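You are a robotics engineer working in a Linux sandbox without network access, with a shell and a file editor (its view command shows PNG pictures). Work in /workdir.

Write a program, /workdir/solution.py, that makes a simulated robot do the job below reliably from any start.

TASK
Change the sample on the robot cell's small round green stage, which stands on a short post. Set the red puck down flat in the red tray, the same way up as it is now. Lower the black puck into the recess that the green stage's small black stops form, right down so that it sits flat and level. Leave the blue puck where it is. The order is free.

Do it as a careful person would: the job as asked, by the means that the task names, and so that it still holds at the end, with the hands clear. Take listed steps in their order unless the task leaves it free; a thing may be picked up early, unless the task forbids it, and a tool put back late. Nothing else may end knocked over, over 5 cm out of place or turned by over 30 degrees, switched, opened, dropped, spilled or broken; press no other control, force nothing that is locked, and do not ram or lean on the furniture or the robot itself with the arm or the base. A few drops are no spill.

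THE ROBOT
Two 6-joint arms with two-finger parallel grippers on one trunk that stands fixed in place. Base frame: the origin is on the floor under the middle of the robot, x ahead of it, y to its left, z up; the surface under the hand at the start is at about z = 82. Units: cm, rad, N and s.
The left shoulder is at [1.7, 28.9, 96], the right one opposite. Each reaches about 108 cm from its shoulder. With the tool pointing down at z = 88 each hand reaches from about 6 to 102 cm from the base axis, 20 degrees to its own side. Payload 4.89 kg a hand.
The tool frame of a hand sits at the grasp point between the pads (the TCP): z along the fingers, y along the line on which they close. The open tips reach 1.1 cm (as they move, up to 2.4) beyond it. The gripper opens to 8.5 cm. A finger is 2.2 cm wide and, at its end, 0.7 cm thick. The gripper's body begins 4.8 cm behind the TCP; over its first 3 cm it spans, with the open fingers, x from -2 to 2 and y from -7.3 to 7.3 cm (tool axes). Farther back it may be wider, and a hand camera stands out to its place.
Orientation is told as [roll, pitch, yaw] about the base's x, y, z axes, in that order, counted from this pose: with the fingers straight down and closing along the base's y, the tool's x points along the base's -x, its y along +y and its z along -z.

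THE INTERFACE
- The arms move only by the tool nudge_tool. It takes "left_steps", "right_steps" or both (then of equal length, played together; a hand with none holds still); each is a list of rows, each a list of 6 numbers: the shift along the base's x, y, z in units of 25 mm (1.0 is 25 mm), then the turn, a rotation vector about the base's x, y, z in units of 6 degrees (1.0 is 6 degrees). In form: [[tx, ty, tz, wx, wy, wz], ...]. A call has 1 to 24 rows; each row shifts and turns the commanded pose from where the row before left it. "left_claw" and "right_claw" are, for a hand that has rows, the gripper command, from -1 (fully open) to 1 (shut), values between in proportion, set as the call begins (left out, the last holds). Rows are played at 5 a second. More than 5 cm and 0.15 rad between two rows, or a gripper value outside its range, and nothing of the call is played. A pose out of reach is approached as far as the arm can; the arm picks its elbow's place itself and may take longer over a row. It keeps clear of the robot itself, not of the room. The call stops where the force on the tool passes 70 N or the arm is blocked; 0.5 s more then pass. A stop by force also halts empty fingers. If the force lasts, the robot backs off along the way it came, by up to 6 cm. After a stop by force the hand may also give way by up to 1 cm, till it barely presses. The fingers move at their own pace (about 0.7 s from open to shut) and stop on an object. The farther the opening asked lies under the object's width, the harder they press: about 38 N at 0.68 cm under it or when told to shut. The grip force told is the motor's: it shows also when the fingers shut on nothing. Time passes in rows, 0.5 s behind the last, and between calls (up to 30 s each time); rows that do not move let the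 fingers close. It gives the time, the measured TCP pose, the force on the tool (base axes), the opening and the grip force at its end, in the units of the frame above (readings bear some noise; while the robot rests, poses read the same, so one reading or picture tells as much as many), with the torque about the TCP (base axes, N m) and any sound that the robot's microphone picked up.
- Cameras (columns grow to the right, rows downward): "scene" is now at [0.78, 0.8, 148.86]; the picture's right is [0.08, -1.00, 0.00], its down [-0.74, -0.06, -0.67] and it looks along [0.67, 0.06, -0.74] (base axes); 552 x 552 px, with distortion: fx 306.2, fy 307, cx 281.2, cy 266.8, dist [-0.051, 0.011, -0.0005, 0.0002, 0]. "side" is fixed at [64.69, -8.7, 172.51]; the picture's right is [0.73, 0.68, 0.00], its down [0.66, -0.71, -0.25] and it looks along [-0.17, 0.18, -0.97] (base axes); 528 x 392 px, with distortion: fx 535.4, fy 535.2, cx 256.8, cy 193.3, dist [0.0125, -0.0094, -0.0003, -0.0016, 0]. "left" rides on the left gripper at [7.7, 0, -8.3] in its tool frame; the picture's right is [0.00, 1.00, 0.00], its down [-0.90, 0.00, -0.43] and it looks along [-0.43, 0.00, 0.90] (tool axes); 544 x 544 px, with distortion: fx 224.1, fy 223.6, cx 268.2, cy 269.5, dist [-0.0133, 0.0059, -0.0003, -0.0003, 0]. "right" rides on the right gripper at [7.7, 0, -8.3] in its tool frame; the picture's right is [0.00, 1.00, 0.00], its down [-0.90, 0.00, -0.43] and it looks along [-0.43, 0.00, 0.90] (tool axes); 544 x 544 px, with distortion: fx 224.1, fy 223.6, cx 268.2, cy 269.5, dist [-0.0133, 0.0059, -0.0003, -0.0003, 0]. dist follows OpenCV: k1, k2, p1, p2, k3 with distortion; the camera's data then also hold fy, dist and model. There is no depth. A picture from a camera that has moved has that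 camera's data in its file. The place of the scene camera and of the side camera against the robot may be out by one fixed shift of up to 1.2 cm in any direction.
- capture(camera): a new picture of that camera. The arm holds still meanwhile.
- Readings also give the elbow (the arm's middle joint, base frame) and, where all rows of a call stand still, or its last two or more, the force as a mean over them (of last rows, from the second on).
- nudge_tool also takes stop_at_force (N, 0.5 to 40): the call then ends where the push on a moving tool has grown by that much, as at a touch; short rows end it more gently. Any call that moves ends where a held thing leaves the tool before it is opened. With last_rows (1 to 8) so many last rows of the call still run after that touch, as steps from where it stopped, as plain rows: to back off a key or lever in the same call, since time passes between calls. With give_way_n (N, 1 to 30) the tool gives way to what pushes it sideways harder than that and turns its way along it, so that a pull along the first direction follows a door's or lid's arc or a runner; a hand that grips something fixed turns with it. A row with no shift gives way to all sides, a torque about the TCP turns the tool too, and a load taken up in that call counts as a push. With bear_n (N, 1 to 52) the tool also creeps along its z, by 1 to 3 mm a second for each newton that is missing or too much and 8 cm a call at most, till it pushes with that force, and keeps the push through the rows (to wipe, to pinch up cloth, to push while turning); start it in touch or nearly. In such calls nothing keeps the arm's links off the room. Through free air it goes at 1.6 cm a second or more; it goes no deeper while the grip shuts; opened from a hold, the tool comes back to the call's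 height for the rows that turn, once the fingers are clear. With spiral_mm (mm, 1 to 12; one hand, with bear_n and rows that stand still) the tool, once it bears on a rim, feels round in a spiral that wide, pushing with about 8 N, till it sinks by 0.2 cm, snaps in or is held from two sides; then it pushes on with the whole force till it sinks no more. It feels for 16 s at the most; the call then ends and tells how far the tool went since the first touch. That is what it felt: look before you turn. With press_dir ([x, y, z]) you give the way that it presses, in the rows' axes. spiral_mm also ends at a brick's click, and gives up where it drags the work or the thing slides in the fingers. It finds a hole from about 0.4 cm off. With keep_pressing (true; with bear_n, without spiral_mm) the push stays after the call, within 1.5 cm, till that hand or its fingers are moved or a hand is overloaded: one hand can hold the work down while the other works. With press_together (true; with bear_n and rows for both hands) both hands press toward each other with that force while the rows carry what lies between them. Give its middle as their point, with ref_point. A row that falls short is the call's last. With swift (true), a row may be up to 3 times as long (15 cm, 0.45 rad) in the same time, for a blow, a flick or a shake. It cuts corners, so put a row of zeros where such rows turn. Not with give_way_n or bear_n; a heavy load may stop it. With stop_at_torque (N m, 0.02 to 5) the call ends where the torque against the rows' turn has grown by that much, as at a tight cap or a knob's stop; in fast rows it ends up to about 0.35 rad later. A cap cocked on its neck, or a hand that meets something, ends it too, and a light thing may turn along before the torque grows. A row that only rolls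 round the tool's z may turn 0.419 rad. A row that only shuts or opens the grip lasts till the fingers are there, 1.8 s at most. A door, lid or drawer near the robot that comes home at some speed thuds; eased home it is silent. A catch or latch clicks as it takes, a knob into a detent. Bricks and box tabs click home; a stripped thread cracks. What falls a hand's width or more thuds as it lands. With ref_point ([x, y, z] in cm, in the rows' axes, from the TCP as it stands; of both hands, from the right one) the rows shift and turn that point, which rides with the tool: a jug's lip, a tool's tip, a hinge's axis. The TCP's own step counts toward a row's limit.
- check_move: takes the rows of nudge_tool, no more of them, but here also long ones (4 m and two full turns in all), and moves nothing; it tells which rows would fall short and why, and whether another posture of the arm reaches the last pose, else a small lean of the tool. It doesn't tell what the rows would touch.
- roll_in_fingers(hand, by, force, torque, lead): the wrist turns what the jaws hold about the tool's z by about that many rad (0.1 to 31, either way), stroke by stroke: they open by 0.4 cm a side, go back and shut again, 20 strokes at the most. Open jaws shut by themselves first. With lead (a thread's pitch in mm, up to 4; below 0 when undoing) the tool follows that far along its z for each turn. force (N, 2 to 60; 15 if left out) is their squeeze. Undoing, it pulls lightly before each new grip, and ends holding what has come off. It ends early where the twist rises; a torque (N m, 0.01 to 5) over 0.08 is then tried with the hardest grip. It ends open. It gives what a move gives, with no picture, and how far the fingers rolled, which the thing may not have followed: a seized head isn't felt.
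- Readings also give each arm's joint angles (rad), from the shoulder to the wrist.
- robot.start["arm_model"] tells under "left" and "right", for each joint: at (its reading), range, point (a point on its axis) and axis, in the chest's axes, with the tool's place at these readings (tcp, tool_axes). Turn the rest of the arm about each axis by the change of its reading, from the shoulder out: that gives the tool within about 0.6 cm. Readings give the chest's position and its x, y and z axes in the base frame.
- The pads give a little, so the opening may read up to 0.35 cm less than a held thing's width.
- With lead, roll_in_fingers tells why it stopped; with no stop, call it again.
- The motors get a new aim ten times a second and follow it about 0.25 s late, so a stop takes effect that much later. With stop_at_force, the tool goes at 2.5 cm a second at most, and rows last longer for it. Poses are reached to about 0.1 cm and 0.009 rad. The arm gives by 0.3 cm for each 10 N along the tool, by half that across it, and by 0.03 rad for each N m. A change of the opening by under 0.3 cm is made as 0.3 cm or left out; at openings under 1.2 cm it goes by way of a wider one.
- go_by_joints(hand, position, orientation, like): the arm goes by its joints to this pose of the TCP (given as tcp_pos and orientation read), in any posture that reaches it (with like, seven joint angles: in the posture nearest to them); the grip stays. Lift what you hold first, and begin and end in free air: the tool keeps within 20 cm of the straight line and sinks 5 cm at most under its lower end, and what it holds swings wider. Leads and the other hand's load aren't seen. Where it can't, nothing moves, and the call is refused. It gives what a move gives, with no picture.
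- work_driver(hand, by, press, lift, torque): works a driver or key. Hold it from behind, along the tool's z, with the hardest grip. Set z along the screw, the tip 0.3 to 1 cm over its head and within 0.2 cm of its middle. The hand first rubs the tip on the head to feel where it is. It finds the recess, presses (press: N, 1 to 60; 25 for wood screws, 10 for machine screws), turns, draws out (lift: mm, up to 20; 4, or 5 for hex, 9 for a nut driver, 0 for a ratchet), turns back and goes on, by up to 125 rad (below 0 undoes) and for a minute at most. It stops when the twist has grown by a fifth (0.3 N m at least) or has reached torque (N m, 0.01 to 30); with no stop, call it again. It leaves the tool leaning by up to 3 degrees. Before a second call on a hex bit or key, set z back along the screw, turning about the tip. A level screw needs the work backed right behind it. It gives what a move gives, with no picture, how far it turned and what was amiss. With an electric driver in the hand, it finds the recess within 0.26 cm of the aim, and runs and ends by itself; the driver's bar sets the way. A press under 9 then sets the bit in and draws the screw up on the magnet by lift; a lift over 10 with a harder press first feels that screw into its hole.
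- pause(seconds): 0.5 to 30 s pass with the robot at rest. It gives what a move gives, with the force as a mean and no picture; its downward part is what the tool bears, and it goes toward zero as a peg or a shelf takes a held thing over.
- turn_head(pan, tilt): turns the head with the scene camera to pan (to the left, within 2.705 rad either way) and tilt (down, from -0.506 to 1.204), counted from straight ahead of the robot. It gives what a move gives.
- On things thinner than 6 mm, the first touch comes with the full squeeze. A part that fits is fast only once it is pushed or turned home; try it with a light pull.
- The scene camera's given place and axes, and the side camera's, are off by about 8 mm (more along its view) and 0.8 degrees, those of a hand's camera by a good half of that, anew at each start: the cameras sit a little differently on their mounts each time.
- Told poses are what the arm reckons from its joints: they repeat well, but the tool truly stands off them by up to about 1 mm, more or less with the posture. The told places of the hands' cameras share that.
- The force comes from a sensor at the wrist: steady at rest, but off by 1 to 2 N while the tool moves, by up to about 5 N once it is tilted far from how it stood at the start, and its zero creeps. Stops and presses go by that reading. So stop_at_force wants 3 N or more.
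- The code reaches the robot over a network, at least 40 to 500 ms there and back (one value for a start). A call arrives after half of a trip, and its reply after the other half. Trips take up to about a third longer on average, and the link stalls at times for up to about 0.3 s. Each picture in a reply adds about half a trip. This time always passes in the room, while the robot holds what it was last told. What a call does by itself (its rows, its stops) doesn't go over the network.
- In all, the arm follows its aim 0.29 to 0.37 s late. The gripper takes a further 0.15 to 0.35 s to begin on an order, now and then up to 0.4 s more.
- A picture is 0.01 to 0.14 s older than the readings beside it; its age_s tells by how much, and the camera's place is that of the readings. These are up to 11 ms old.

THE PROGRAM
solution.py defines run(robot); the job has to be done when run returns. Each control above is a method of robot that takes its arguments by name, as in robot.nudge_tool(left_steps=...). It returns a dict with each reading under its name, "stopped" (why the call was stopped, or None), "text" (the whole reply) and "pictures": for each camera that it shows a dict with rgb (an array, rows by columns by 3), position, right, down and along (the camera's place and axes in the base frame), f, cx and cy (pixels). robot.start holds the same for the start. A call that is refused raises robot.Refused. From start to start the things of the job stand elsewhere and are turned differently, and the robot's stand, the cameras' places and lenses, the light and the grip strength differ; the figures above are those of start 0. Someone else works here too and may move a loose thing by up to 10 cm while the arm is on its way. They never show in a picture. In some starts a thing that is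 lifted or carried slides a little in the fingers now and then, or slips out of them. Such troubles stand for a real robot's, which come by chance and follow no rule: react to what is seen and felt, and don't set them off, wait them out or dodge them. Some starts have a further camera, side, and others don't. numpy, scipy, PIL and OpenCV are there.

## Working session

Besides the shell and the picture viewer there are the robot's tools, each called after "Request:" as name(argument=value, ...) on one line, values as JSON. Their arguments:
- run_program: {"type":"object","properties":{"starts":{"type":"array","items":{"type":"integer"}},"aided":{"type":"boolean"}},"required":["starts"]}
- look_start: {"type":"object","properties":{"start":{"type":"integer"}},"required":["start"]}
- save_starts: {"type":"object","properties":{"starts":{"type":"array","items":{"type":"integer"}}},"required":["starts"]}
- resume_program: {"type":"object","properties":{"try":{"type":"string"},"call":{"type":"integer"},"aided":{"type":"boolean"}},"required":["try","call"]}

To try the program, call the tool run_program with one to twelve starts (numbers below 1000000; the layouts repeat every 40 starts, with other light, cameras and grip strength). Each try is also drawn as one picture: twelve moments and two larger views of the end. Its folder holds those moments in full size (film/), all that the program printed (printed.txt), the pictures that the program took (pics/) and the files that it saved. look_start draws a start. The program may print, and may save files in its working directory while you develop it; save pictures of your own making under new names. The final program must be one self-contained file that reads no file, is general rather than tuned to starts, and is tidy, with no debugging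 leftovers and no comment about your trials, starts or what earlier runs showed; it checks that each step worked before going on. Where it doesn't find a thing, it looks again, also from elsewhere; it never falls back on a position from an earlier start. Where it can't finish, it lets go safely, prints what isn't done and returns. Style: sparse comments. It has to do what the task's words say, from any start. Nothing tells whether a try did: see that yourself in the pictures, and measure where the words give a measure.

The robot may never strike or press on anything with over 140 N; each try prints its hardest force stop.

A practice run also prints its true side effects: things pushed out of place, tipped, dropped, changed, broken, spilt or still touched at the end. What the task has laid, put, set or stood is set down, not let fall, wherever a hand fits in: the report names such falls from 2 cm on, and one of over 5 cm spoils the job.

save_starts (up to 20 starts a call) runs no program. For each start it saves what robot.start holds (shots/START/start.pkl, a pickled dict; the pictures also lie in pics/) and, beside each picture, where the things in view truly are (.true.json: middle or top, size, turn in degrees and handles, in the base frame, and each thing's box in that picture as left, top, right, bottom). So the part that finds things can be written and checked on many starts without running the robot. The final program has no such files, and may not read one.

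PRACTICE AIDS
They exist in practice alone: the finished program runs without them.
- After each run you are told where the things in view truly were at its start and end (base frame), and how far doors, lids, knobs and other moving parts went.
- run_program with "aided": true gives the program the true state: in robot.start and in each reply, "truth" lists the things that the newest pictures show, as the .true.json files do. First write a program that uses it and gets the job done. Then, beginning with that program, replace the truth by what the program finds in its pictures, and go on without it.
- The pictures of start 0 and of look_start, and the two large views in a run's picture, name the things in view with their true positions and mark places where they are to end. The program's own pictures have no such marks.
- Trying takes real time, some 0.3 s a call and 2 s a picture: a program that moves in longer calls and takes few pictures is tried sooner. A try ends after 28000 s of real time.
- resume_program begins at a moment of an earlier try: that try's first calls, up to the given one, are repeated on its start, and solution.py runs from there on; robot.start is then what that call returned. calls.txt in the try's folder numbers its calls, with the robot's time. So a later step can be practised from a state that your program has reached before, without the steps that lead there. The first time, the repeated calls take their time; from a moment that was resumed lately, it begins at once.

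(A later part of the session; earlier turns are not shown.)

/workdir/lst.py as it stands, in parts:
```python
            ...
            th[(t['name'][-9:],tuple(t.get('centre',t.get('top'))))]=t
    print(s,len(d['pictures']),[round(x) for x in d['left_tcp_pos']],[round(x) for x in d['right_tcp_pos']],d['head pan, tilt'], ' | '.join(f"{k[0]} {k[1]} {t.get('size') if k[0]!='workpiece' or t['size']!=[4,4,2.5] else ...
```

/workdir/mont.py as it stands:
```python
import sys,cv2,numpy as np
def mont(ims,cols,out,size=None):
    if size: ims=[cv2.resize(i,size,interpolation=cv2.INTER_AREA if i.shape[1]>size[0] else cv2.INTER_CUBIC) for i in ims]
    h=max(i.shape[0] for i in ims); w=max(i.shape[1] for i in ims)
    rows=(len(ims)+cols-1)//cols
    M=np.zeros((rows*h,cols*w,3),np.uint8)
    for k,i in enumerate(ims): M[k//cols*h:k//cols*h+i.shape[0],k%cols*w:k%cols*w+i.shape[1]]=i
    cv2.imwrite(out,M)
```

View /workdir/v/m_scene.png

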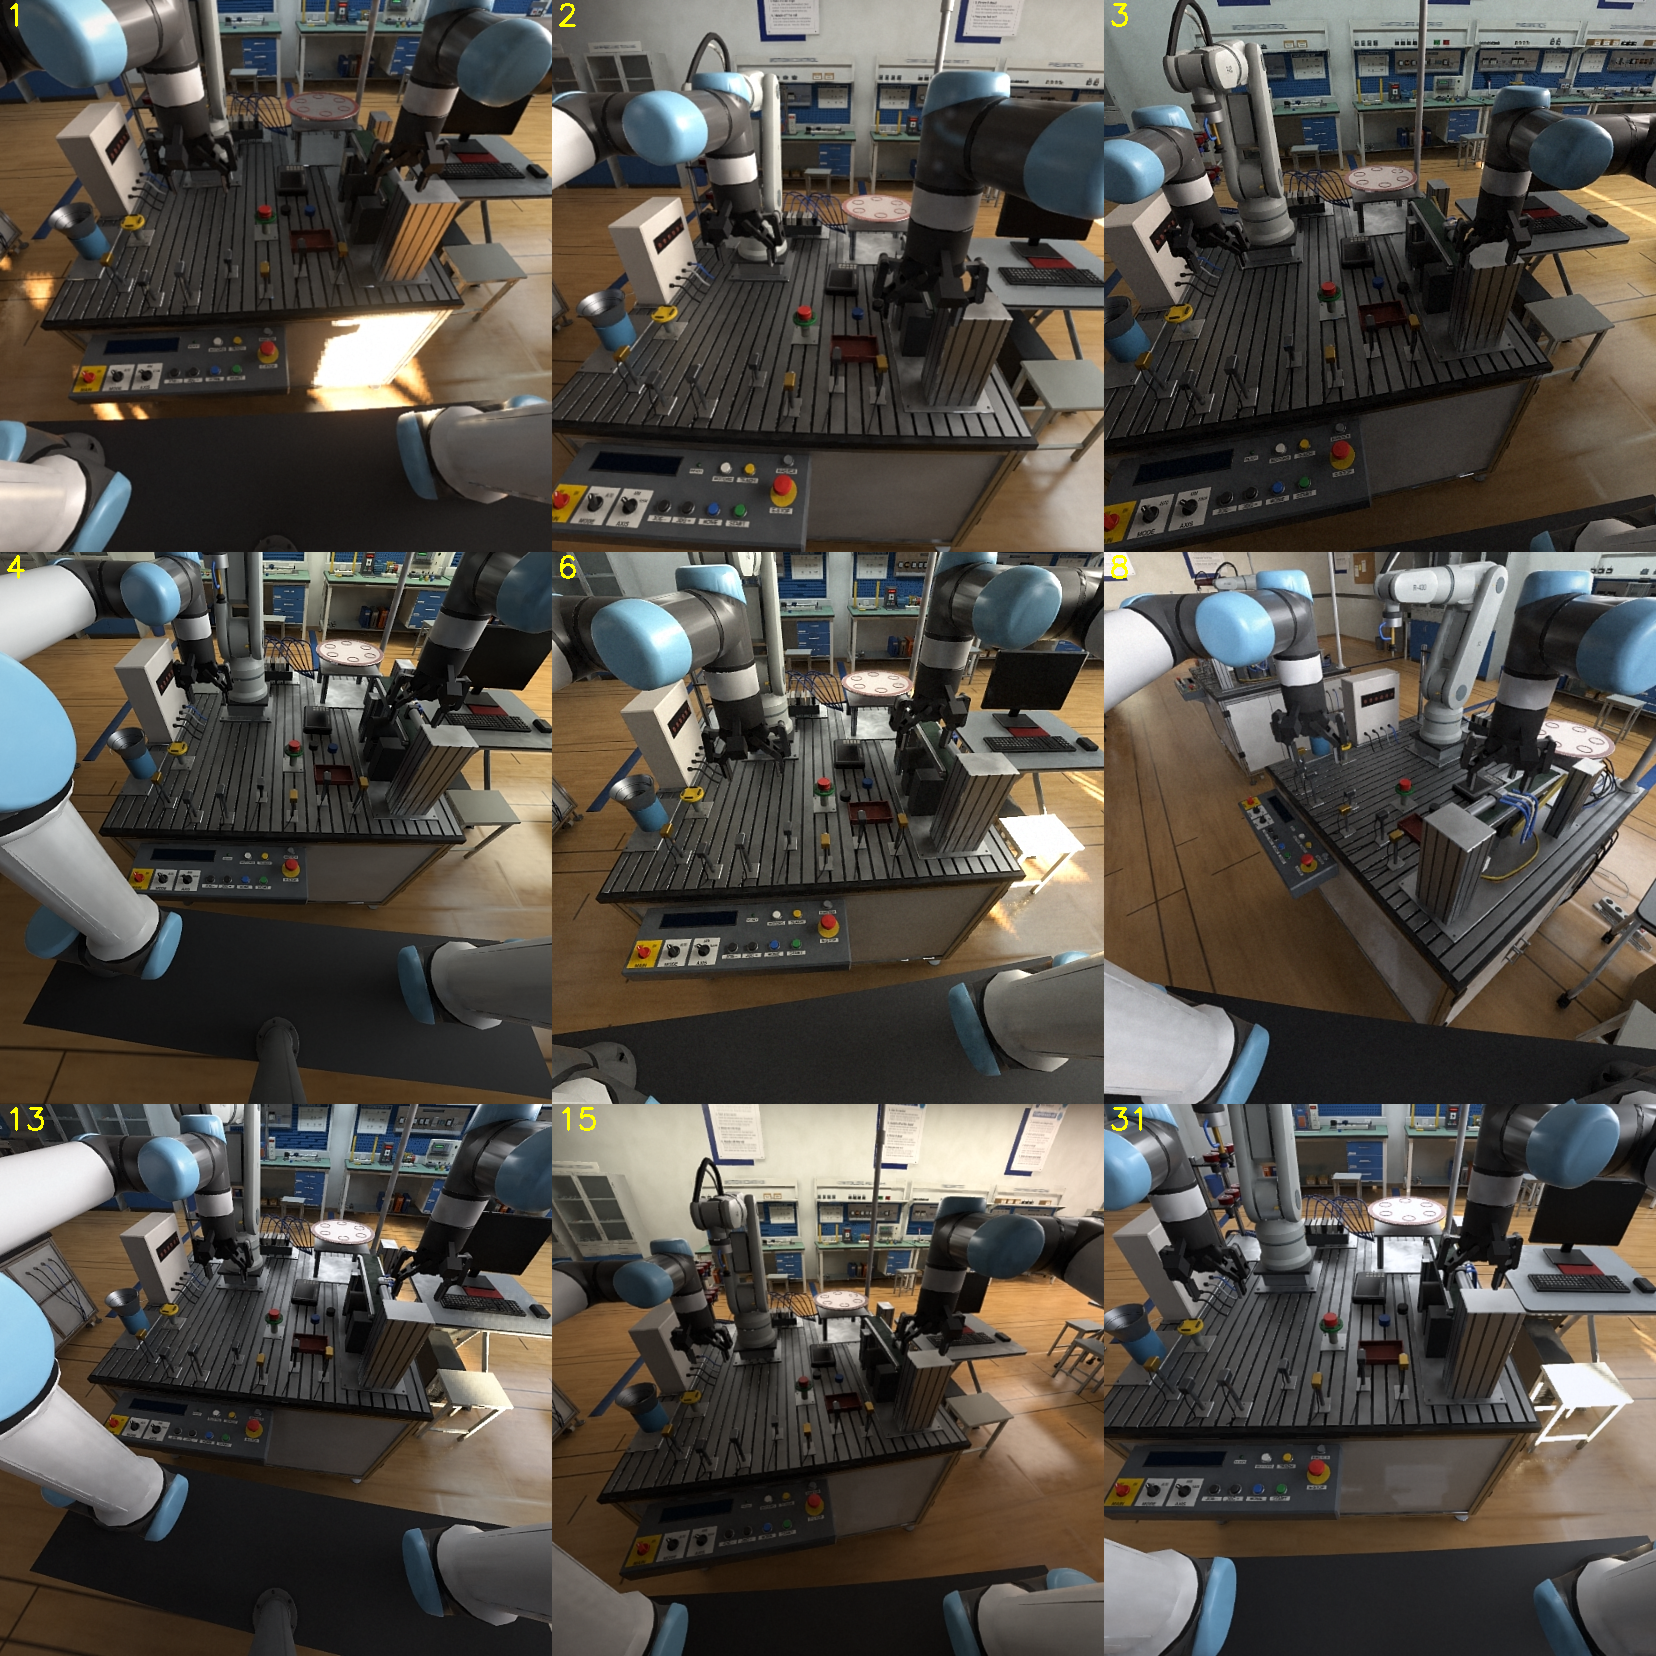

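View /workdir/v/m_side.png

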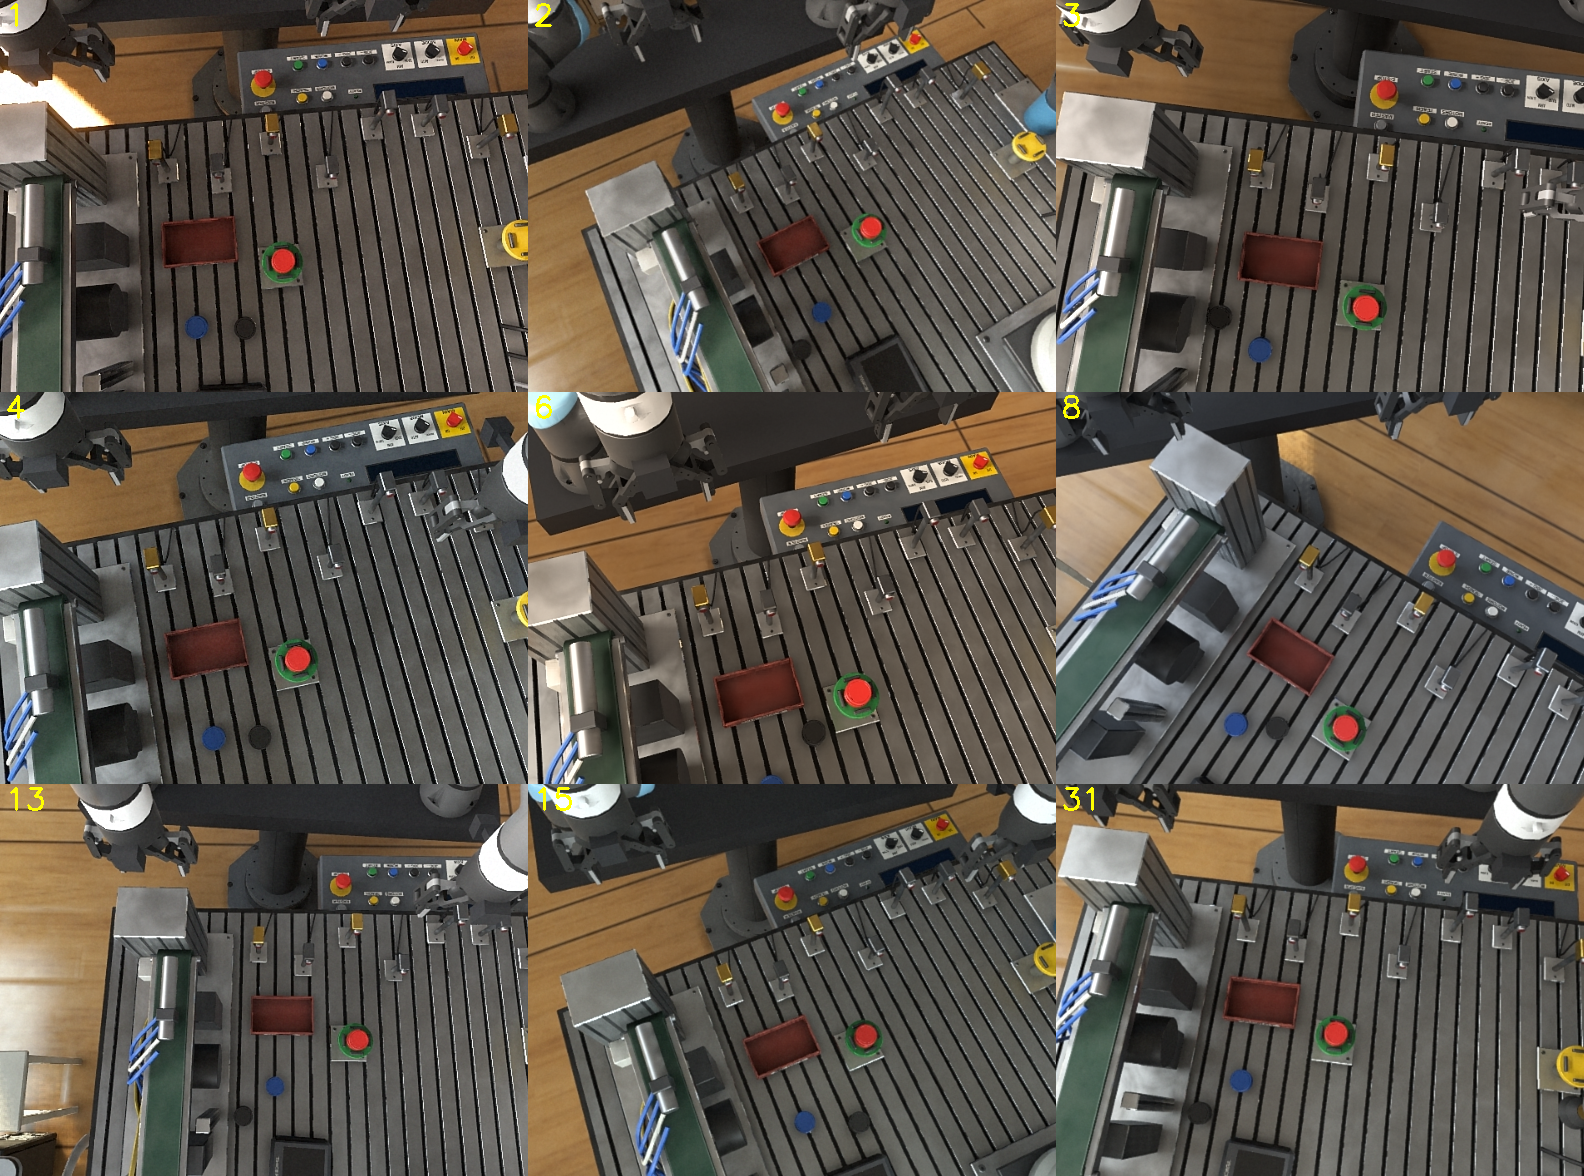

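```bash
cd /workdir; cat > common.py <<'E'
import pickle,json,glob,sys,os,numpy as np,cv2
def load(s):
    d=pickle.load(open(f'shots/{s}/start.pkl','rb'))
    th={}
    for f in glob.glob(f'shots/{s}/pics/*.true.json'):
        for t in json.load(open(f))['things']:
            th[(t['name'],tuple(t.get('centre',t.get('top'))))]=t
    return d,list(th.values())
def rot(a): 
    c,s=np.cos(a),np.sin(a); return np.array([[c,-s],[s,c]])
def proj(p,P):
    P=np.asarray(P,float)-p['position']
    z=P@p['along']; x=P@p['right']/z; y=P@p['down']/z
    k1,k2,p1,p2,k3=p['dist']; r2=x*x+y*y; g=1+k1*r2+k2*r2*r2+k3*r2**3
    xd=x*g+2*p1*x*y+p2*(r2+2*x*x); yd=y*g+p1*(r2+2*y*y)+2*p2*x*y
    return np.stack([p['f']*xd+p['cx'],p['fy']*yd+p['cy']],-1)
E
python3 - <<'E'
from common import *
for s in range(40):
    d,th=load(s)
    n=[t for t in th if 'nest' in t['name']][0]; o=np.array(n['top'][:2]); a=np.radians(n['yaw'])
    tr=[t for t in th if 'tray' in t['name']][0]
    f=lambda t:np.round(rot(-a)@(np.array(t.get('centre',t.get('top'))[:2])-o),1)
    print(s,n['yaw'],'robot',np.round(rot(-a)@-o,1),'tray',f(tr),tr['yaw']-n['yaw'],[ (f(t).tolist()) for t in th if 'workp' in t['name'] and t['centre'][2]<88],[f(t).tolist() for t in th if 'wrist' in t['name']], 'R',np.round(rot(-a)@(np.array(d['right_tcp_pos'][:2])-o)),round(d['right_tcp_pos'][2]),d['right_orientation'],d['left_orientation'])
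E
```

```text
0 -5.0 robot [-70.3 -11. ] tray [ -5.8 -15. ] 90.0 [[3.4, -6.7], [9.7, -16.4]] [] R [-16. -24.] 111 [0.0, 0.0, 0.0] [0.0, -0.002, -0.002]
1 1.0 robot [-73.2   0.9] tray [ -6.  -14.8] 90.0 [[10.6, -7.6]] [] R [-25. -27.] 116 [0.0, -0.002, 0.0] [0.0, 0.0, 0.0]
2 3.0 robot [-73.  -12.4] tray [ -5.9 -14.9] 90.0 [[14.2, -23.6]] [] R [-36. -22.] 122 [0.0, 0.0, -0.001] [0.0, 0.0, 0.0]
3 4.0 robot [-75.   -1.8] tray [ -5.9 -14.8] 90.0 [[4.9, -24.1]] [[11.4, 21.6]] R [-28. -32.] 116 [0.0, 0.0, 0.0] [0.0, 0.001, -0.002]
4 5.0 robot [-73.6   3.3] tray [ -5.9 -14.9] 90.0 [[11.1, -8.7]] [[11.3, 21.5]] R [-25. -24.] 118 [0.0, 0.002, 0.0] [0.0, 0.0, -0.002]
5 4.0 robot [-72.5  -0.9] tray [ -6.  -14.9] 90.0 [[11.6, -8.5]] [[11.2, 21.6]] R [-23. -28.] 120 [0.0, -0.002, 0.0] [0.0, -0.002, 0.002]
6 -5.0 robot [-74.2   2. ] tray [ -5.7 -15. ] 90.0 [[3.2, -7.6]] [] R [-23. -20.] 119 [0.0, 0.0, 0.0] [0.0, 0.0, 0.0]
7 -3.0 robot [-72.1  -5. ] tray [ -5.7 -14.9] 90.0 [[9.8, -24.0], [9.8, -16.3]] [[11.1, 21.7]] R [-11. -30.] 116 [0.0, -0.002, -0.002] [0.0, 0.0, 0.0]
8 -46.0 robot [-56.1 -64.7] tray [ -5.8 -15. ] 90.0 [[6.3, -9.8]] [] R [-15. -42.] 120 [0.0, 0.002, -0.002] [0.0, 0.0, 0.0]
9 -5.0 robot [-73.2   5.3] tray [ -5.8 -14.9] 90.0 [[2.9, -9.7], [9.7, -16.3]] [[11.2, 21.7]] R [-16. -37.] 113 [-0.002, 0.0, 0.004] [0.0, -0.001, 0.0]
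10 4.0 robot [-71.4   1.9] tray [ -6.  -14.9] 90.0 [[3.2, -12.8]] [[11.3, 21.6]] R [-22. -25.] 116 [0.0, 0.0, 0.0] [-0.002, 0.004, 0.005]
11 6.0 robot [-77.8   9.7] tray [ -5.8 -14.9] 90.0 [[4.4, -6.9]] [[11.1, 21.8]] R [-33. -24.] 119 [0.0, 0.0, 0.0] [0.0, 0.0, -0.002]
12 4.0 robot [-77.6   9. ] tray [ -5.8 -14.9] 90.0 [[10.3, -7.6]] [] R [-32. -24.] 111 [-0.002, -0.002, -0.001] [0.0, 0.0, 0.0]
13 3.0 robot [-74.4 -12.3] tray [ -5.9 -14.8] 90.0 [[15.7, -23.1]] [[11.2, 21.6]] R [-24. -36.] 119 [-0.002, 0.002, 0.0] [0.0, -0.002, 0.0]
14 -2.0 robot [-72.2  -3.7] tray [ -6.  -14.8] 90.0 [[10.5, -23.6], [9.6, -16.5]] [[11.5, 21.5]] R [-22. -29.] 113 [0.0, 0.0, 0.0] [0.0, 0.0, 0.002]
15 6.0 robot [-76.9   3.1] tray [ -5.7 -15. ] 90.0 [[13.8, -6.6]] [[11.1, 21.7]] R [-30. -28.] 121 [0.0, 0.0, 0.0] [0.0, 0.0, 0.0]
16 6.0 robot [-74.1  -2.1] tray [ -5.9 -14.9] 90.0 [[7.4, -9.6]] [[11.3, 21.6]] R [-25. -30.] 113 [0.0, 0.0, 0.0] [0.0, 0.002, -0.002]
17 -5.0 robot [-70.2   4. ] tray [ -5.8 -15. ] 90.0 [[4.6, -8.1]] [[11.1, 21.6]] R [-16. -35.] 119 [0.0, 0.0, 0.002] [0.0, 0.0, 0.002]
18 3.0 robot [-76.1   5.9] tray [ -5.8 -14.9] 90.0 [[8.1, -9.6]] [[11.1, 21.8]] R [-26. -28.] 120 [0.005, 0.004, 0.0] [-0.002, 0.0, -0.001]
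19 -5.0 robot [-73.8  -1.8] tray [ -5.9 -15. ] 90.0 [[2.8, -22.7], [9.6, -16.4]] [[11.3, 21.6]] R [-14. -28.] 115 [0.002, -0.002, 0.0] [0.0, -0.002, 0.0]
20 -4.0 robot [-70.3  -2.2] tray [ -5.9 -14.9] 90.0 [[2.4, -12.5], [9.7, -16.5]] [[11.3, 21.5]] R [-17. -29.] 116 [0.002, 0.002, 0.0] [0.0, 0.0, 0.0]
21 -1.0 robot [-67.9   0.7] tray [ -6.  -14.9] 90.0 [[6.5, -7.5]] [[11.3, 21.5]] R [-18. -25.] 120 [0.0, -0.002, 0.002] [0.0, 0.0, 0.0]
22 -5.0 robot [-67.  -20.4] tray [ -5.8 -15. ] 90.0 [[11.3, -6.8], [9.7, -16.4]] [[11.2, 21.7]] R [-12. -32.] 118 [0.0, -0.002, 0.0] [0.0, 0.002, 0.0]
23 -1.0 robot [-70.7   2.1] tray [ -5.7 -15. ] 90.0 [[7.2, -9.4], [9.8, -16.3]] [[11.1, 21.6]] R [-15. -26.] 113 [0.0, 0.002, 0.002] [0.0, 0.0, 0.0]
24 1.0 robot [-69.1  -3.6] tray [ -5.8 -15. ] 90.0 [[9.9, -8.2], [9.7, -16.4]] [[11.1, 21.7]] R [-19. -28.] 113 [0.0, 0.002, 0.002] [0.0, 0.0, 0.0]
25 1.0 robot [-70.3  -6.7] tray [ -5.9 -14.9] 90.0 [[5.9, -6.7]] [[11.3, 21.5]] R [-18. -27.] 120 [0.0, 0.0, 0.0] [0.0, 0.0, 0.0]
26 -4.0 robot [-71.8   1.2] tray [ -5.8 -14.9] 90.0 [[12.3, -8.1]] [] R [-18. -31.] 118 [0.0, -0.002, 0.0] [0.0, 0.0, 0.002]
27 1.0 robot [-70.2  -9.9] tray [ -6.  -14.9] 90.0 [[3.9, -9.1]] [[11.4, 21.5]] R [-19. -33.] 117 [0.0, 0.0, 0.0] [0.0, 0.0, 0.0]
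28 2.0 robot [-71.3  -2.6] tray [ -5.9 -14.9] 90.0 [[13.2, -23.3]] [[11.3, 21.5]] R [-25. -33.] 122 [0.0, 0.0, 0.0] [0.0, 0.0, -0.002]
29 -5.0 robot [-72.7   1.1] tray [ -6.  -14.9] 90.0 [[12.9, -8.4]] [] R [-14. -30.] 119 [0.0, 0.0, 0.0] [0.0, 0.0, 0.0]
30 -7.0 robot [-73.2 -22.5] tray [ -5.8 -15. ] 90.0 [[8.1, -23.4]] [[11.1, 21.6]] R [-26. -31.] 122 [0.0, -0.002, 0.0] [0.002, 0.002, 0.001]
31 -1.0 robot [-75.7 -14.7] tray [ -5.9 -14.9] 90.0 [[16.2, -23.1]] [[11.3, 21.5]] R [-22. -32.] 117 [0.0, 0.0, 0.0] [0.0, 0.0, -0.002]
32 0.0 robot [-73.1   5.3] tray [ -6.  -14.9] 90.0 [[3.1, -7.0]] [[11.5, 21.5]] R [-23. -19.] 114 [0.0, 0.0, 0.0] [0.0, 0.0, 0.0]
33 -5.0 robot [-68.6 -18.3] tray [ -5.9 -14.9] 90.0 [[6.6, -22.4], [9.6, -16.4]] [[11.3, 21.6]] R [-13. -28.] 113 [0.0, 0.0, 0.0] [0.0, 0.0, 0.0]
34 1.0 robot [-70.4   0.9] tray [ -6.  -14.9] 90.0 [[7.4, -8.7], [9.5, -16.5]] [[11.4, 21.5]] R [-21. -25.] 112 [0.0, 0.0, 0.0] [0.0, 0.0, 0.0]
35 -5.0 robot [-69.9 -18.7] tray [ -5.8 -14.9] 90.0 [[4.7, -23.2], [9.7, -16.4]] [] R [-15. -31.] 115 [0.0, 0.0, 0.0] [0.0, -0.002, -0.002]
36 -1.0 robot [-73.5   6.3] tray [ -5.9 -14.9] 90.0 [[9.5, -8.2]] [[11.3, 21.6]] R [-16. -34.] 118 [0.0, 0.0, 0.0] [0.002, 0.0, 0.0]
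37 2.0 robot [-72.1   4.9] tray [ -5.9 -14.9] 90.0 [[8.2, -9.2]] [[11.4, 21.5]] R [-23. -22.] 116 [-0.002, 0.0, 0.0] [0.0, 0.0, 0.0]
38 6.0 robot [-76.9  -4.6] tray [ -5.9 -15. ] 90.0 [[5.7, -23.7]] [[11.1, 21.7]] R [-34. -24.] 122 [0.0, 0.0, 0.0] [0.0, 0.0, 0.002]
39 4.0 robot [-71.6   0.6] tray [ -5.9 -14.8] 90.0 [[14.6, -23.7]] [[11.4, 21.6]] R [-24. -28.] 112 [0.0, 0.0, -0.002] [0.002, -0.002, 0.0]
```

```bash
cd /workdir; cat > rect.py <<'E'
from common import *
def cellframe(th):
    n=[t for t in th if 'nest' in t['name']][0]; return np.array(n['top'][:2]),np.radians(n['yaw'])
def rectify(p,o,a,z,X=(-35,40),Y=(-55,35),s=10):
    xs=np.arange(X[1],X[0],-1/s); ys=np.arange(Y[1],Y[0],-1/s)
    G=np.stack(np.meshgrid(xs,ys,indexing='ij'),-1)@rot(a).T+o
    uv=proj(p,np.concatenate([G,np.full(G.shape[:2]+(1,),z)],-1)).astype(np.float32)
    im=cv2.remap(p['rgb'][...,::-1],uv[...,0],uv[...,1],cv2.INTER_CUBIC)
    return im
def grid(im,X=(-35,40),Y=(-55,35),s=10):
    im=im.copy()
    for x in range(int(np.ceil(X[0]/10))*10,X[1],10):
        r=int((X[1]-x)*s); cv2.line(im,(0,r),(im.shape[1],r),(0,255,255),1); cv2.putText(im,str(x),(0,r),0,.5,(0,255,255))
    for y in range(int(np.ceil(Y[0]/10))*10,Y[1],10):
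        c=int((Y[1]-y)*s); cv2.line(im,(c,0),(c,im.shape[0]),(0,255,255),1); cv2.putText(im,str(y),(c,12),0,.5,(0,255,255))
    return im
if __name__=='__main__':
    from mont import mont
    ims=[]
    for s in [13,31,2,8]:
        d,th=load(s); o,a=cellframe(th); p=d['pictures']['side']
        print(s,rot(-a)@(p['position'][:2]-o),p['position'][2])
        ims.append(grid(rectify(p,o,a,82)))
    mont(ims,2,'v/a.png')
    for s in range(40):
        d,th=load(s); o,a=cellframe(th); p=d['pictures']['side']
        print(s,np.round(rot(-a)@(p['position'][:2]-o)),p['position'][2],p['f'],p['rgb'].shape,[(d['pictures'][c]['f'],d['pictures'][c]['rgb'].shape[:2]) for c in ('scene','right','left')])
E
python3 rect.py
```

```text
13 [  6.35033908 -19.64927972] 177.29
31 [14.39528497 -2.4691437 ] 175.96
2 [ 13.60051797 -27.6697165 ] 174.17
8 [ 3.90844748 -4.31650765] 173.13
0 [ -5. -14.] 172.51 535.4 (392, 528, 3) [(306.2, (552, 552)), (224.1, (544, 544)), (224.1, (544, 544))]
1 [ 8. -6.] 174.82 478.6 (392, 528, 3) [(282.1, (552, 552)), (224.1, (544, 544)), (224.1, (544, 544))]
2 [ 14. -28.] 174.17 412.6 (392, 528, 3) [(308.1, (552, 552)), (224.1, (544, 544)), (224.1, (544, 544))]
3 [ -4. -11.] 178.79 535.4 (392, 528, 3) [(309.8, (552, 552)), (224.1, (544, 544)), (224.1, (544, 544))]
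4 [ 8. -9.] 176.09 505.4 (392, 528, 3) [(247.4, (552, 552)), (224.1, (544, 544)), (224.1, (544, 544))]
5 [-0. -4.] 176.17 399.2 (392, 528, 3) [(275.3, (552, 552)), (224.1, (544, 544)), (224.1, (544, 544))]
6 [ 12. -15.] 167.65 480.4 (392, 528, 3) [(282.2, (552, 552)), (224.1, (544, 544)), (224.1, (544, 544))]
7 [-3.  3.] 175.25 535.4 (392, 528, 3) [(237.1, (552, 552)), (224.1, (544, 544)), (224.1, (544, 544))]
8 [ 4. -4.] 173.13 472.9 (392, 528, 3) [(283.0, (552, 552)), (224.1, (544, 544)), (224.1, (544, 544))]
9 [ 11. -21.] 173.44 535.4 (392, 528, 3) [(314.0, (552, 552)), (224.1, (544, 544)), (224.1, (544, 544))]
10 [-29.  -8.] 171.34 525.6 (392, 528, 3) [(284.7, (552, 552)), (224.1, (544, 544)), (224.1, (544, 544))]
11 [-1. 17.] 176.22 517.8 (392, 528, 3) [(273.0, (552, 552)), (224.1, (544, 544)), (224.1, (544, 544))]
12 [ 7. -5.] 180.77 420.0 (392, 528, 3) [(247.6, (552, 552)), (224.1, (544, 544)), (224.1, (544, 544))]
13 [  6. -20.] 177.29 413.8 (392, 528, 3) [(241.0, (552, 552)), (224.1, (544, 544)), (224.1, (544, 544))]
14 [16.  4.] 173.52 535.4 (392, 528, 3) [(234.1, (552, 552)), (224.1, (544, 544)), (224.1, (544, 544))]
15 [ 13. -21.] 180.73 475.4 (392, 528, 3) [(237.7, (552, 552)), (224.1, (544, 544)), (224.1, (544, 544))]
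16 [-0. -8.] 173.22 535.4 (392, 528, 3) [(282.8, (552, 552)), (224.1, (544, 544)), (224.1, (544, 544))]
17 [ 3. -8.] 176.92 511.6 (392, 528, 3) [(261.1, (552, 552)), (224.1, (544, 544)), (224.1, (544, 544))]
18 [13. -8.] 174.94 515.7 (392, 528, 3) [(316.2, (552, 552)), (224.1, (544, 544)), (224.1, (544, 544))]
19 [12. 10.] 170.64 535.4 (392, 528, 3) [(235.8, (552, 552)), (224.1, (544, 544)), (224.1, (544, 544))]
20 [-14. -20.] 174.02 535.4 (392, 528, 3) [(274.0, (552, 552)), (224.1, (544, 544)), (224.1, (544, 544))]
21 [-2. -2.] 172.34 535.4 (392, 528, 3) [(244.1, (552, 552)), (224.1, (544, 544)), (224.1, (544, 544))]
22 [19. -7.] 169.16 486.9 (392, 528, 3) [(277.6, (552, 552)), (224.1, (544, 544)), (224.1, (544, 544))]
23 [-38.   3.] 167.6 535.4 (392, 528, 3) [(256.8, (552, 552)), (224.1, (544, 544)), (224.1, (544, 544))]
24 [  6. -15.] 171.43 496.6 (392, 528, 3) [(276.4, (552, 552)), (224.1, (544, 544)), (224.1, (544, 544))]
25 [-16.  -8.] 172.64 535.4 (392, 528, 3) [(295.4, (552, 552)), (224.1, (544, 544)), (224.1, (544, 544))]
26 [10. -1.] 174.58 448.4 (392, 528, 3) [(263.0, (552, 552)), (224.1, (544, 544)), (224.1, (544, 544))]
27 [-7.  6.] 170.2 535.4 (392, 528, 3) [(287.3, (552, 552)), (224.1, (544, 544)), (224.1, (544, 544))]
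28 [  8. -16.] 179.09 451.4 (392, 528, 3) [(254.6, (552, 552)), (224.1, (544, 544)), (224.1, (544, 544))]
29 [  3. -14.] 177.32 414.0 (392, 528, 3) [(264.7, (552, 552)), (224.1, (544, 544)), (224.1, (544, 544))]
30 [ 10. -11.] 176.68 474.4 (392, 528, 3) [(278.8, (552, 552)), (224.1, (544, 544)), (224.1, (544, 544))]
31 [14. -2.] 175.96 483.5 (392, 528, 3) [(304.0, (552, 552)), (224.1, (544, 544)), (224.1, (544, 544))]
32 [9. 4.] 173.23 535.4 (392, 528, 3) [(268.2, (552, 552)), (224.1, (544, 544)), (224.1, (544, 544))]
33 [ 8. -3.] 173.16 535.4 (392, 528, 3) [(294.5, (552, 552)), (224.1, (544, 544)), (224.1, (544, 544))]
34 [  9. -10.] 170.04 507.6 (392, 528, 3) [(260.5, (552, 552)), (224.1, (544, 544)), (224.1, (544, 544))]
35 [ 10. -14.] 169.61 535.4 (392, 528, 3) [(273.7, (552, 552)), (224.1, (544, 544)), (224.1, (544, 544))]
36 [ 13. -19.] 172.96 496.4 (392, 528, 3) [(272.9, (552, 552)), (224.1, (544, 544)), (224.1, (544, 544))]
37 [-3. -3.] 174.6 385.6 (392, 528, 3) [(253.2, (552, 552)), (224.1, (544, 544)), (224.1, (544, 544))]
38 [-37.   7.] 177.55 517.2 (392, 528, 3) [(261.0, (552, 552)), (224.1, (544, 544)), (224.1, (544, 544))]
39 [-0.  1.] 176.66 535.4 (392, 528, 3) [(245.2, (552, 552)), (224.1, (544, 544)), (224.1, (544, 544))]
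```

View /workdir/v/a.png

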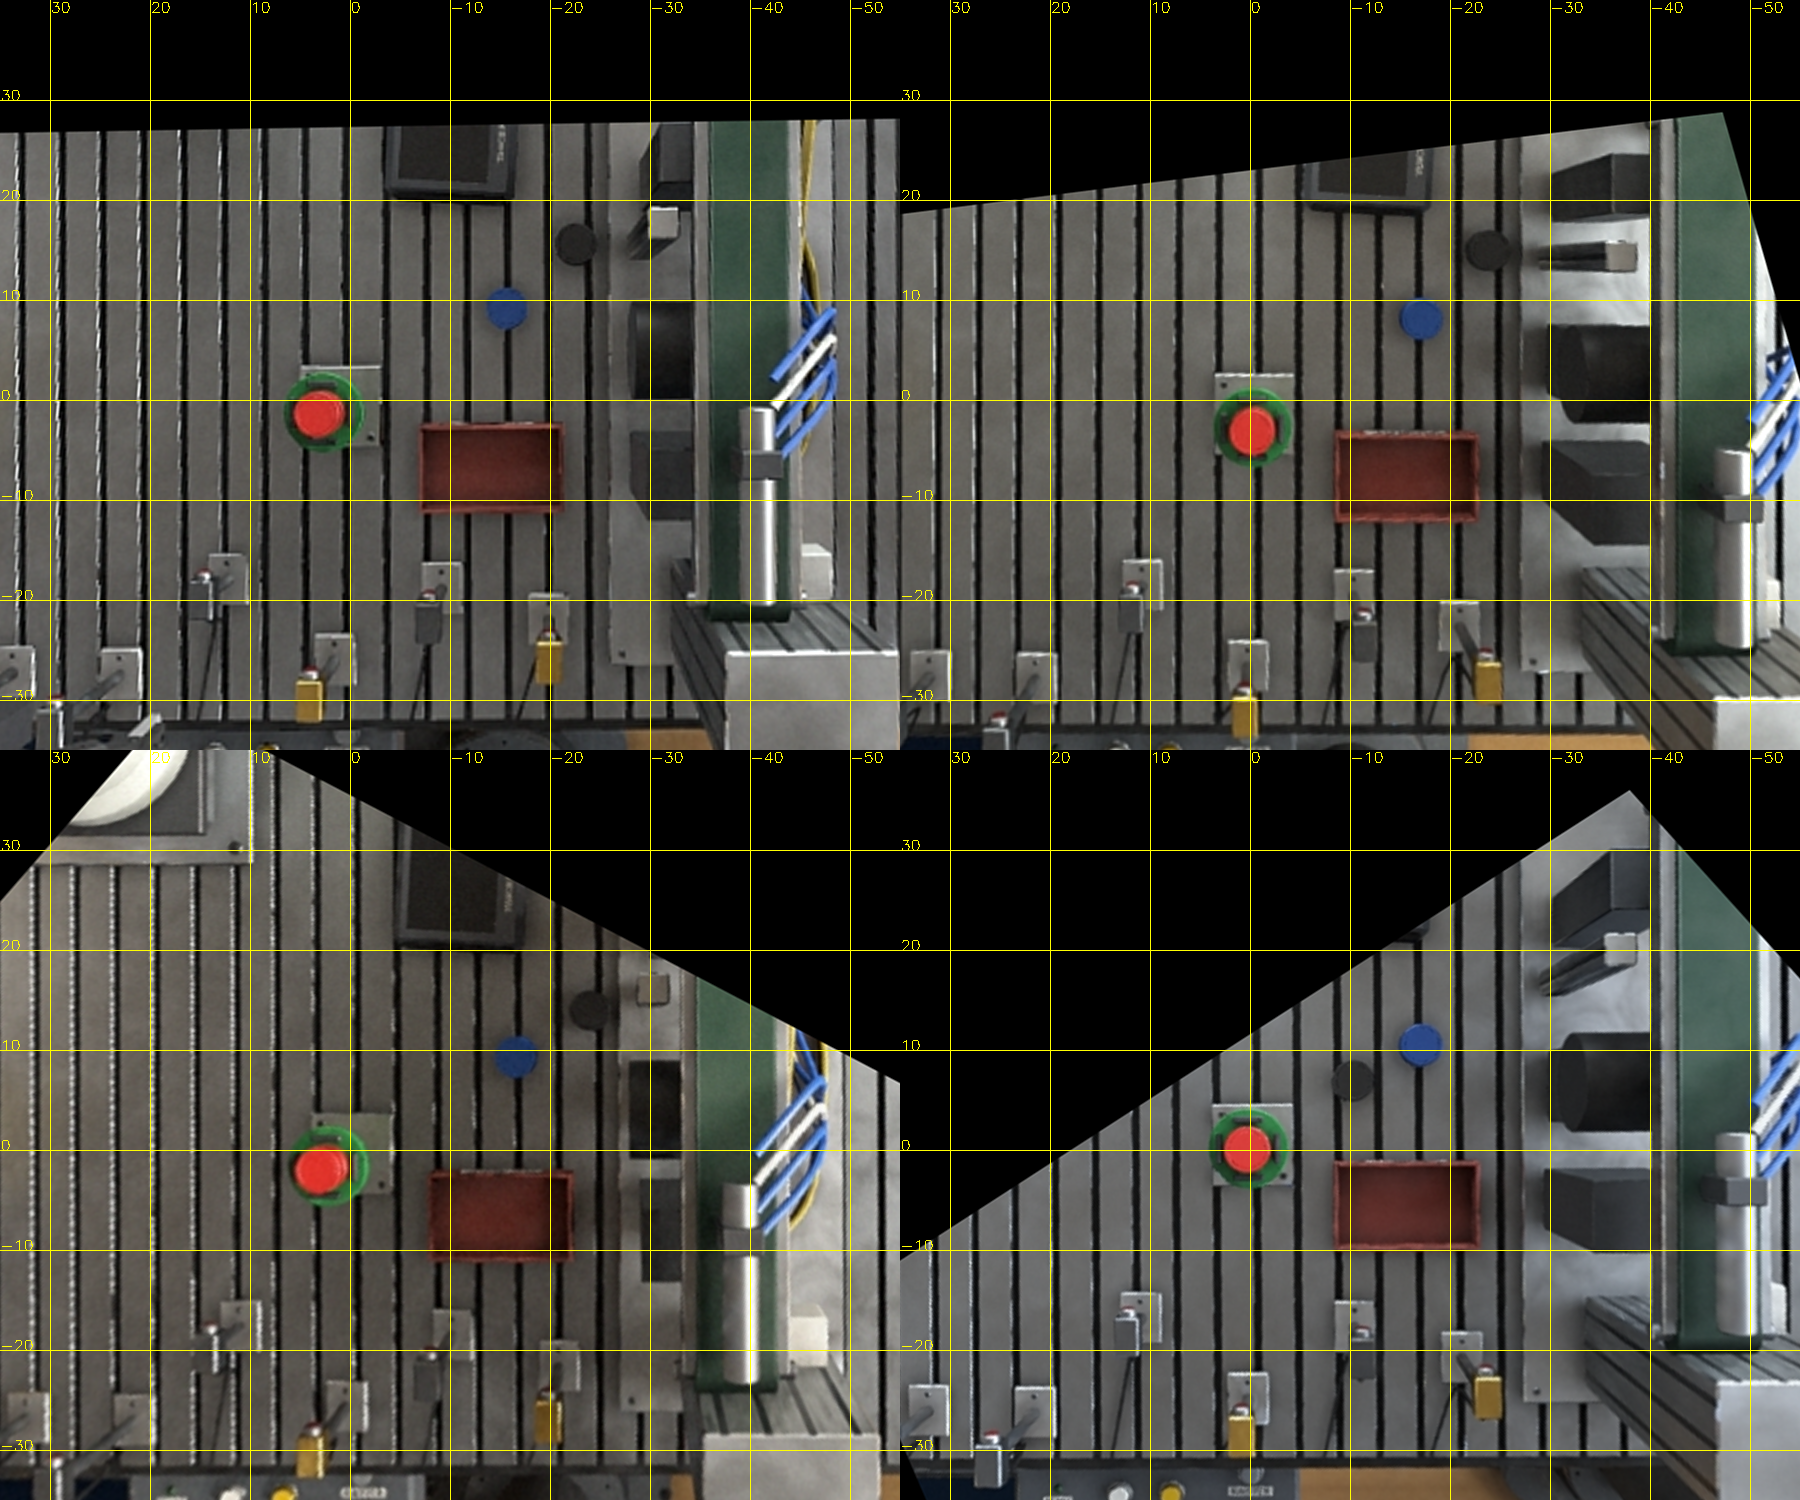

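```bash
cd /workdir; python3 - <<'E'
from common import *
from mont import mont
ims=[]
for s in [3,31,8,12,35,16]:
    d,th=load(s)
    i=d['pictures']['scene']['rgb'][...,::-1]
    i=(255*(i/255.)**0.7).astype(np.uint8)
    x0=180 if s==8 else 0
    ims.append(cv2.resize(i[0:300,x0:x0+300],None,fx=2,fy=2,interpolation=cv2.INTER_CUBIC))
mont(ims,3,'v/a.png')
for s in range(40):
    d,th=load(s)
    n=[t for t in th if 'nest' in t['name']][0]['top']
    b=[t['centre'] for t in th if 'workp' in t['name'] and t['centre'][2]<88]
    f=lambda p:(round(np.hypot(p[0]-6,p[1]-42)),round(np.hypot(p[0]-6,p[1]+42)))
    print(s,f(n),[f(x) for x in b])
print([t for t in load(3)[1] if 'wrist' in t['name']])
E
```

```text
0 (75, 80) [(81, 79), (91, 79)]
1 (79, 79) [(92, 85)]
2 (71, 88) [(95, 89)]
3 (77, 84) [(95, 79)]
4 (78, 81) [(92, 88)]
5 (75, 82) [(90, 88)]
6 (84, 76) [(91, 75)]
7 (78, 79) [(99, 77), (95, 80)]
8 (88, 92) [(91, 85)]
9 (85, 73) [(93, 71), (103, 76)]
10 (76, 79) [(86, 77)]
11 (84, 83) [(92, 85)]
12 (85, 82) [(98, 89)]
13 (72, 89) [(97, 92)]
14 (78, 79) [(100, 78), (95, 80)]
15 (80, 85) [(95, 95)]
16 (75, 85) [(86, 87)]
17 (82, 71) [(91, 71)]
18 (83, 81) [(95, 85)]
19 (82, 77) [(98, 70), (99, 78)]
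20 (78, 75) [(87, 71), (95, 76)]
21 (76, 74) [(86, 76)]
22 (68, 84) [(81, 88), (84, 81)]
23 (79, 75) [(90, 77), (97, 77)]
24 (73, 78) [(86, 83), (90, 79)]
25 (73, 81) [(81, 82)]
26 (81, 75) [(96, 82)]
27 (71, 83) [(79, 81)]
28 (75, 80) [(99, 83)]
29 (83, 75) [(98, 82)]
30 (75, 89) [(91, 81)]
31 (76, 89) [(100, 91)]
32 (82, 76) [(89, 76)]
33 (70, 84) [(86, 75), (86, 81)]
34 (77, 77) [(88, 79), (94, 79)]
35 (72, 85) [(86, 75), (87, 82)]
36 (84, 76) [(96, 81)]
37 (80, 77) [(92, 81)]
38 (76, 89) [(94, 84)]
39 (76, 80) [(101, 85)]
[{'name': 'first robot wrist', 'centre': [84.6, 29.3, 143.0], 'moves': 'turns', 'axis': [0.06, -1.0, 0.0], 'pivot': [84.6, 29.3, 146.8], 'now': 0.0, 'shut_open': [-100.0, 30.0]}]
```

View /workdir/v/a.png

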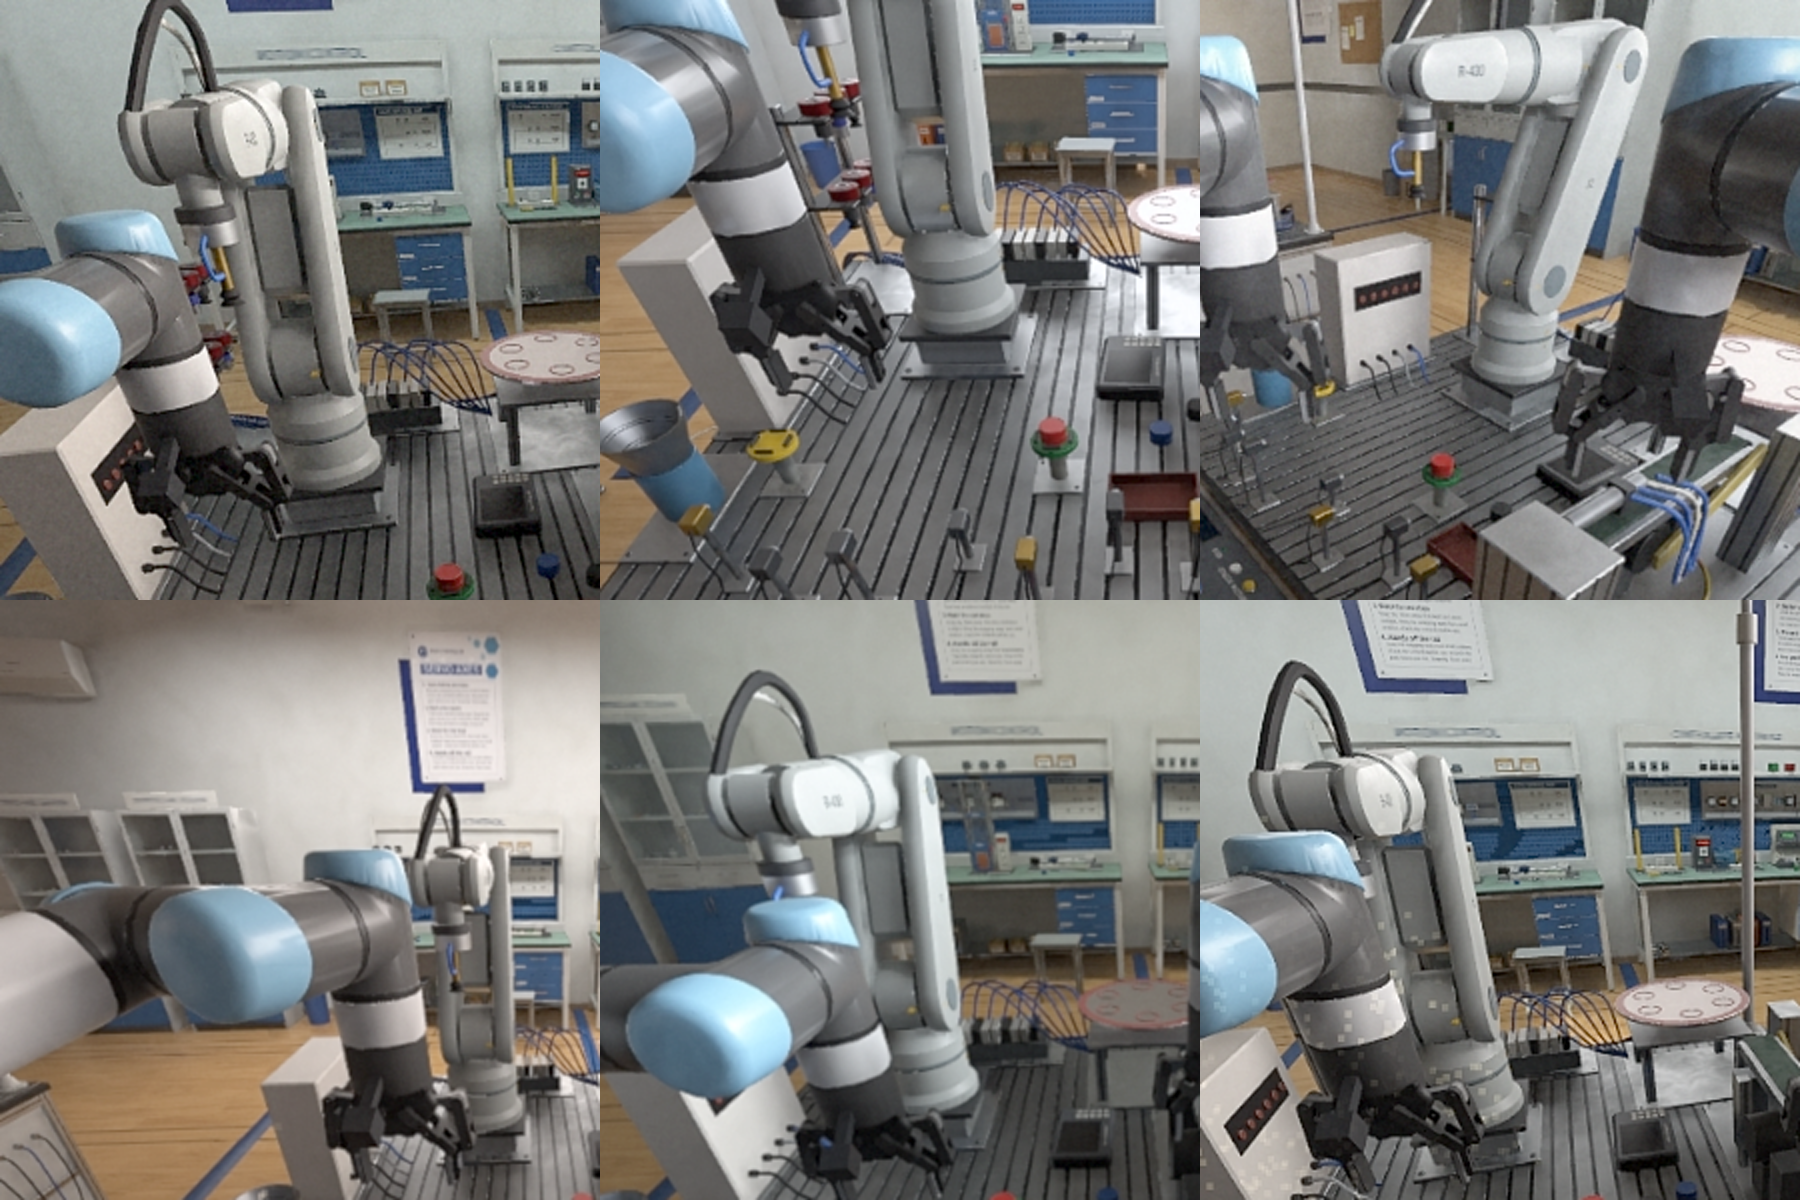

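```bash
cd /workdir; cat > solution.py <<'E'
import numpy as np, pickle, time
from scipy.spatial.transform import Rotation as Rot
R0=np.diag([-1.,1,-1])
def run(robot):
    st={'r':robot.start}; log=[]
    th=robot.start['truth']
    print(type(th), th)
    def pose(h):
        r=st['r']; return np.array(r[h+'_tcp_pos']), Rot.from_euler('xyz',r[h+'_orientation']).as_matrix()@R0
    def move(h,p,R,claw=None):
        p0,Ra=pose(h); w=Rot.from_matrix(R@Ra.T).as_rotvec(); d=np.array(p)-p0
        n=int(max(1,np.ceil(np.linalg.norm(d)/2.5),np.ceil(np.linalg.norm(w)/0.1)))
        kw={h+'_steps':[list(d/n/2.5)+list(w/n/np.radians(6))]*n}
        if claw is not None: kw[h+'_claw']=claw
        t=time.time()
        st['r']=r=robot.nudge_tool(**kw)
        print('move',np.round(p,1),'->',r[h+'_tcp_pos'],r[h+'_orientation'],r['stopped'],list(r['pictures']),r['clock'],time.time()-t)
        return r
    def ori(yaw,lean=0):
        return Rot.from_euler('z',yaw,degrees=True).as_matrix()@Rot.from_euler('y',-lean,degrees=True).as_matrix()@R0
    def snap(h,tag):
        r=robot.capture(camera=h); log.append((tag,{k:v for k,v in r.items()})); return r
    r=move('right',[60,-5,112],ori(0)); print(r['text']); print(r.keys())
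    r=snap('right','a'); print(r['text']); print(r.keys())
    move('right',[70,-5,106],ori(0)); snap('right','b')
    move('right',[71,4.8,104],ori(0)); snap('right','c')
    move('right',[71,4.8,97],ori(0)); snap('right','d'); snap('scene','d')
    move('right',[71,4.8,97],ori(-45)); snap('right','e')
    move('right',[71,4.8,97],ori(-95)); snap('right','f')
    move('right',[74,-6,104],ori(-95)); snap('right','g');snap('scene','g');snap('side','g');snap('left','g')
    move('right',[72,-6,106],ori(-95,20)); snap('right','h')
    print(robot.check_move(right_steps=[[10,5,0,0,0,0]]))
    pickle.dump(log,open('log.pkl','wb'))
E
```

```text
(no output)
```

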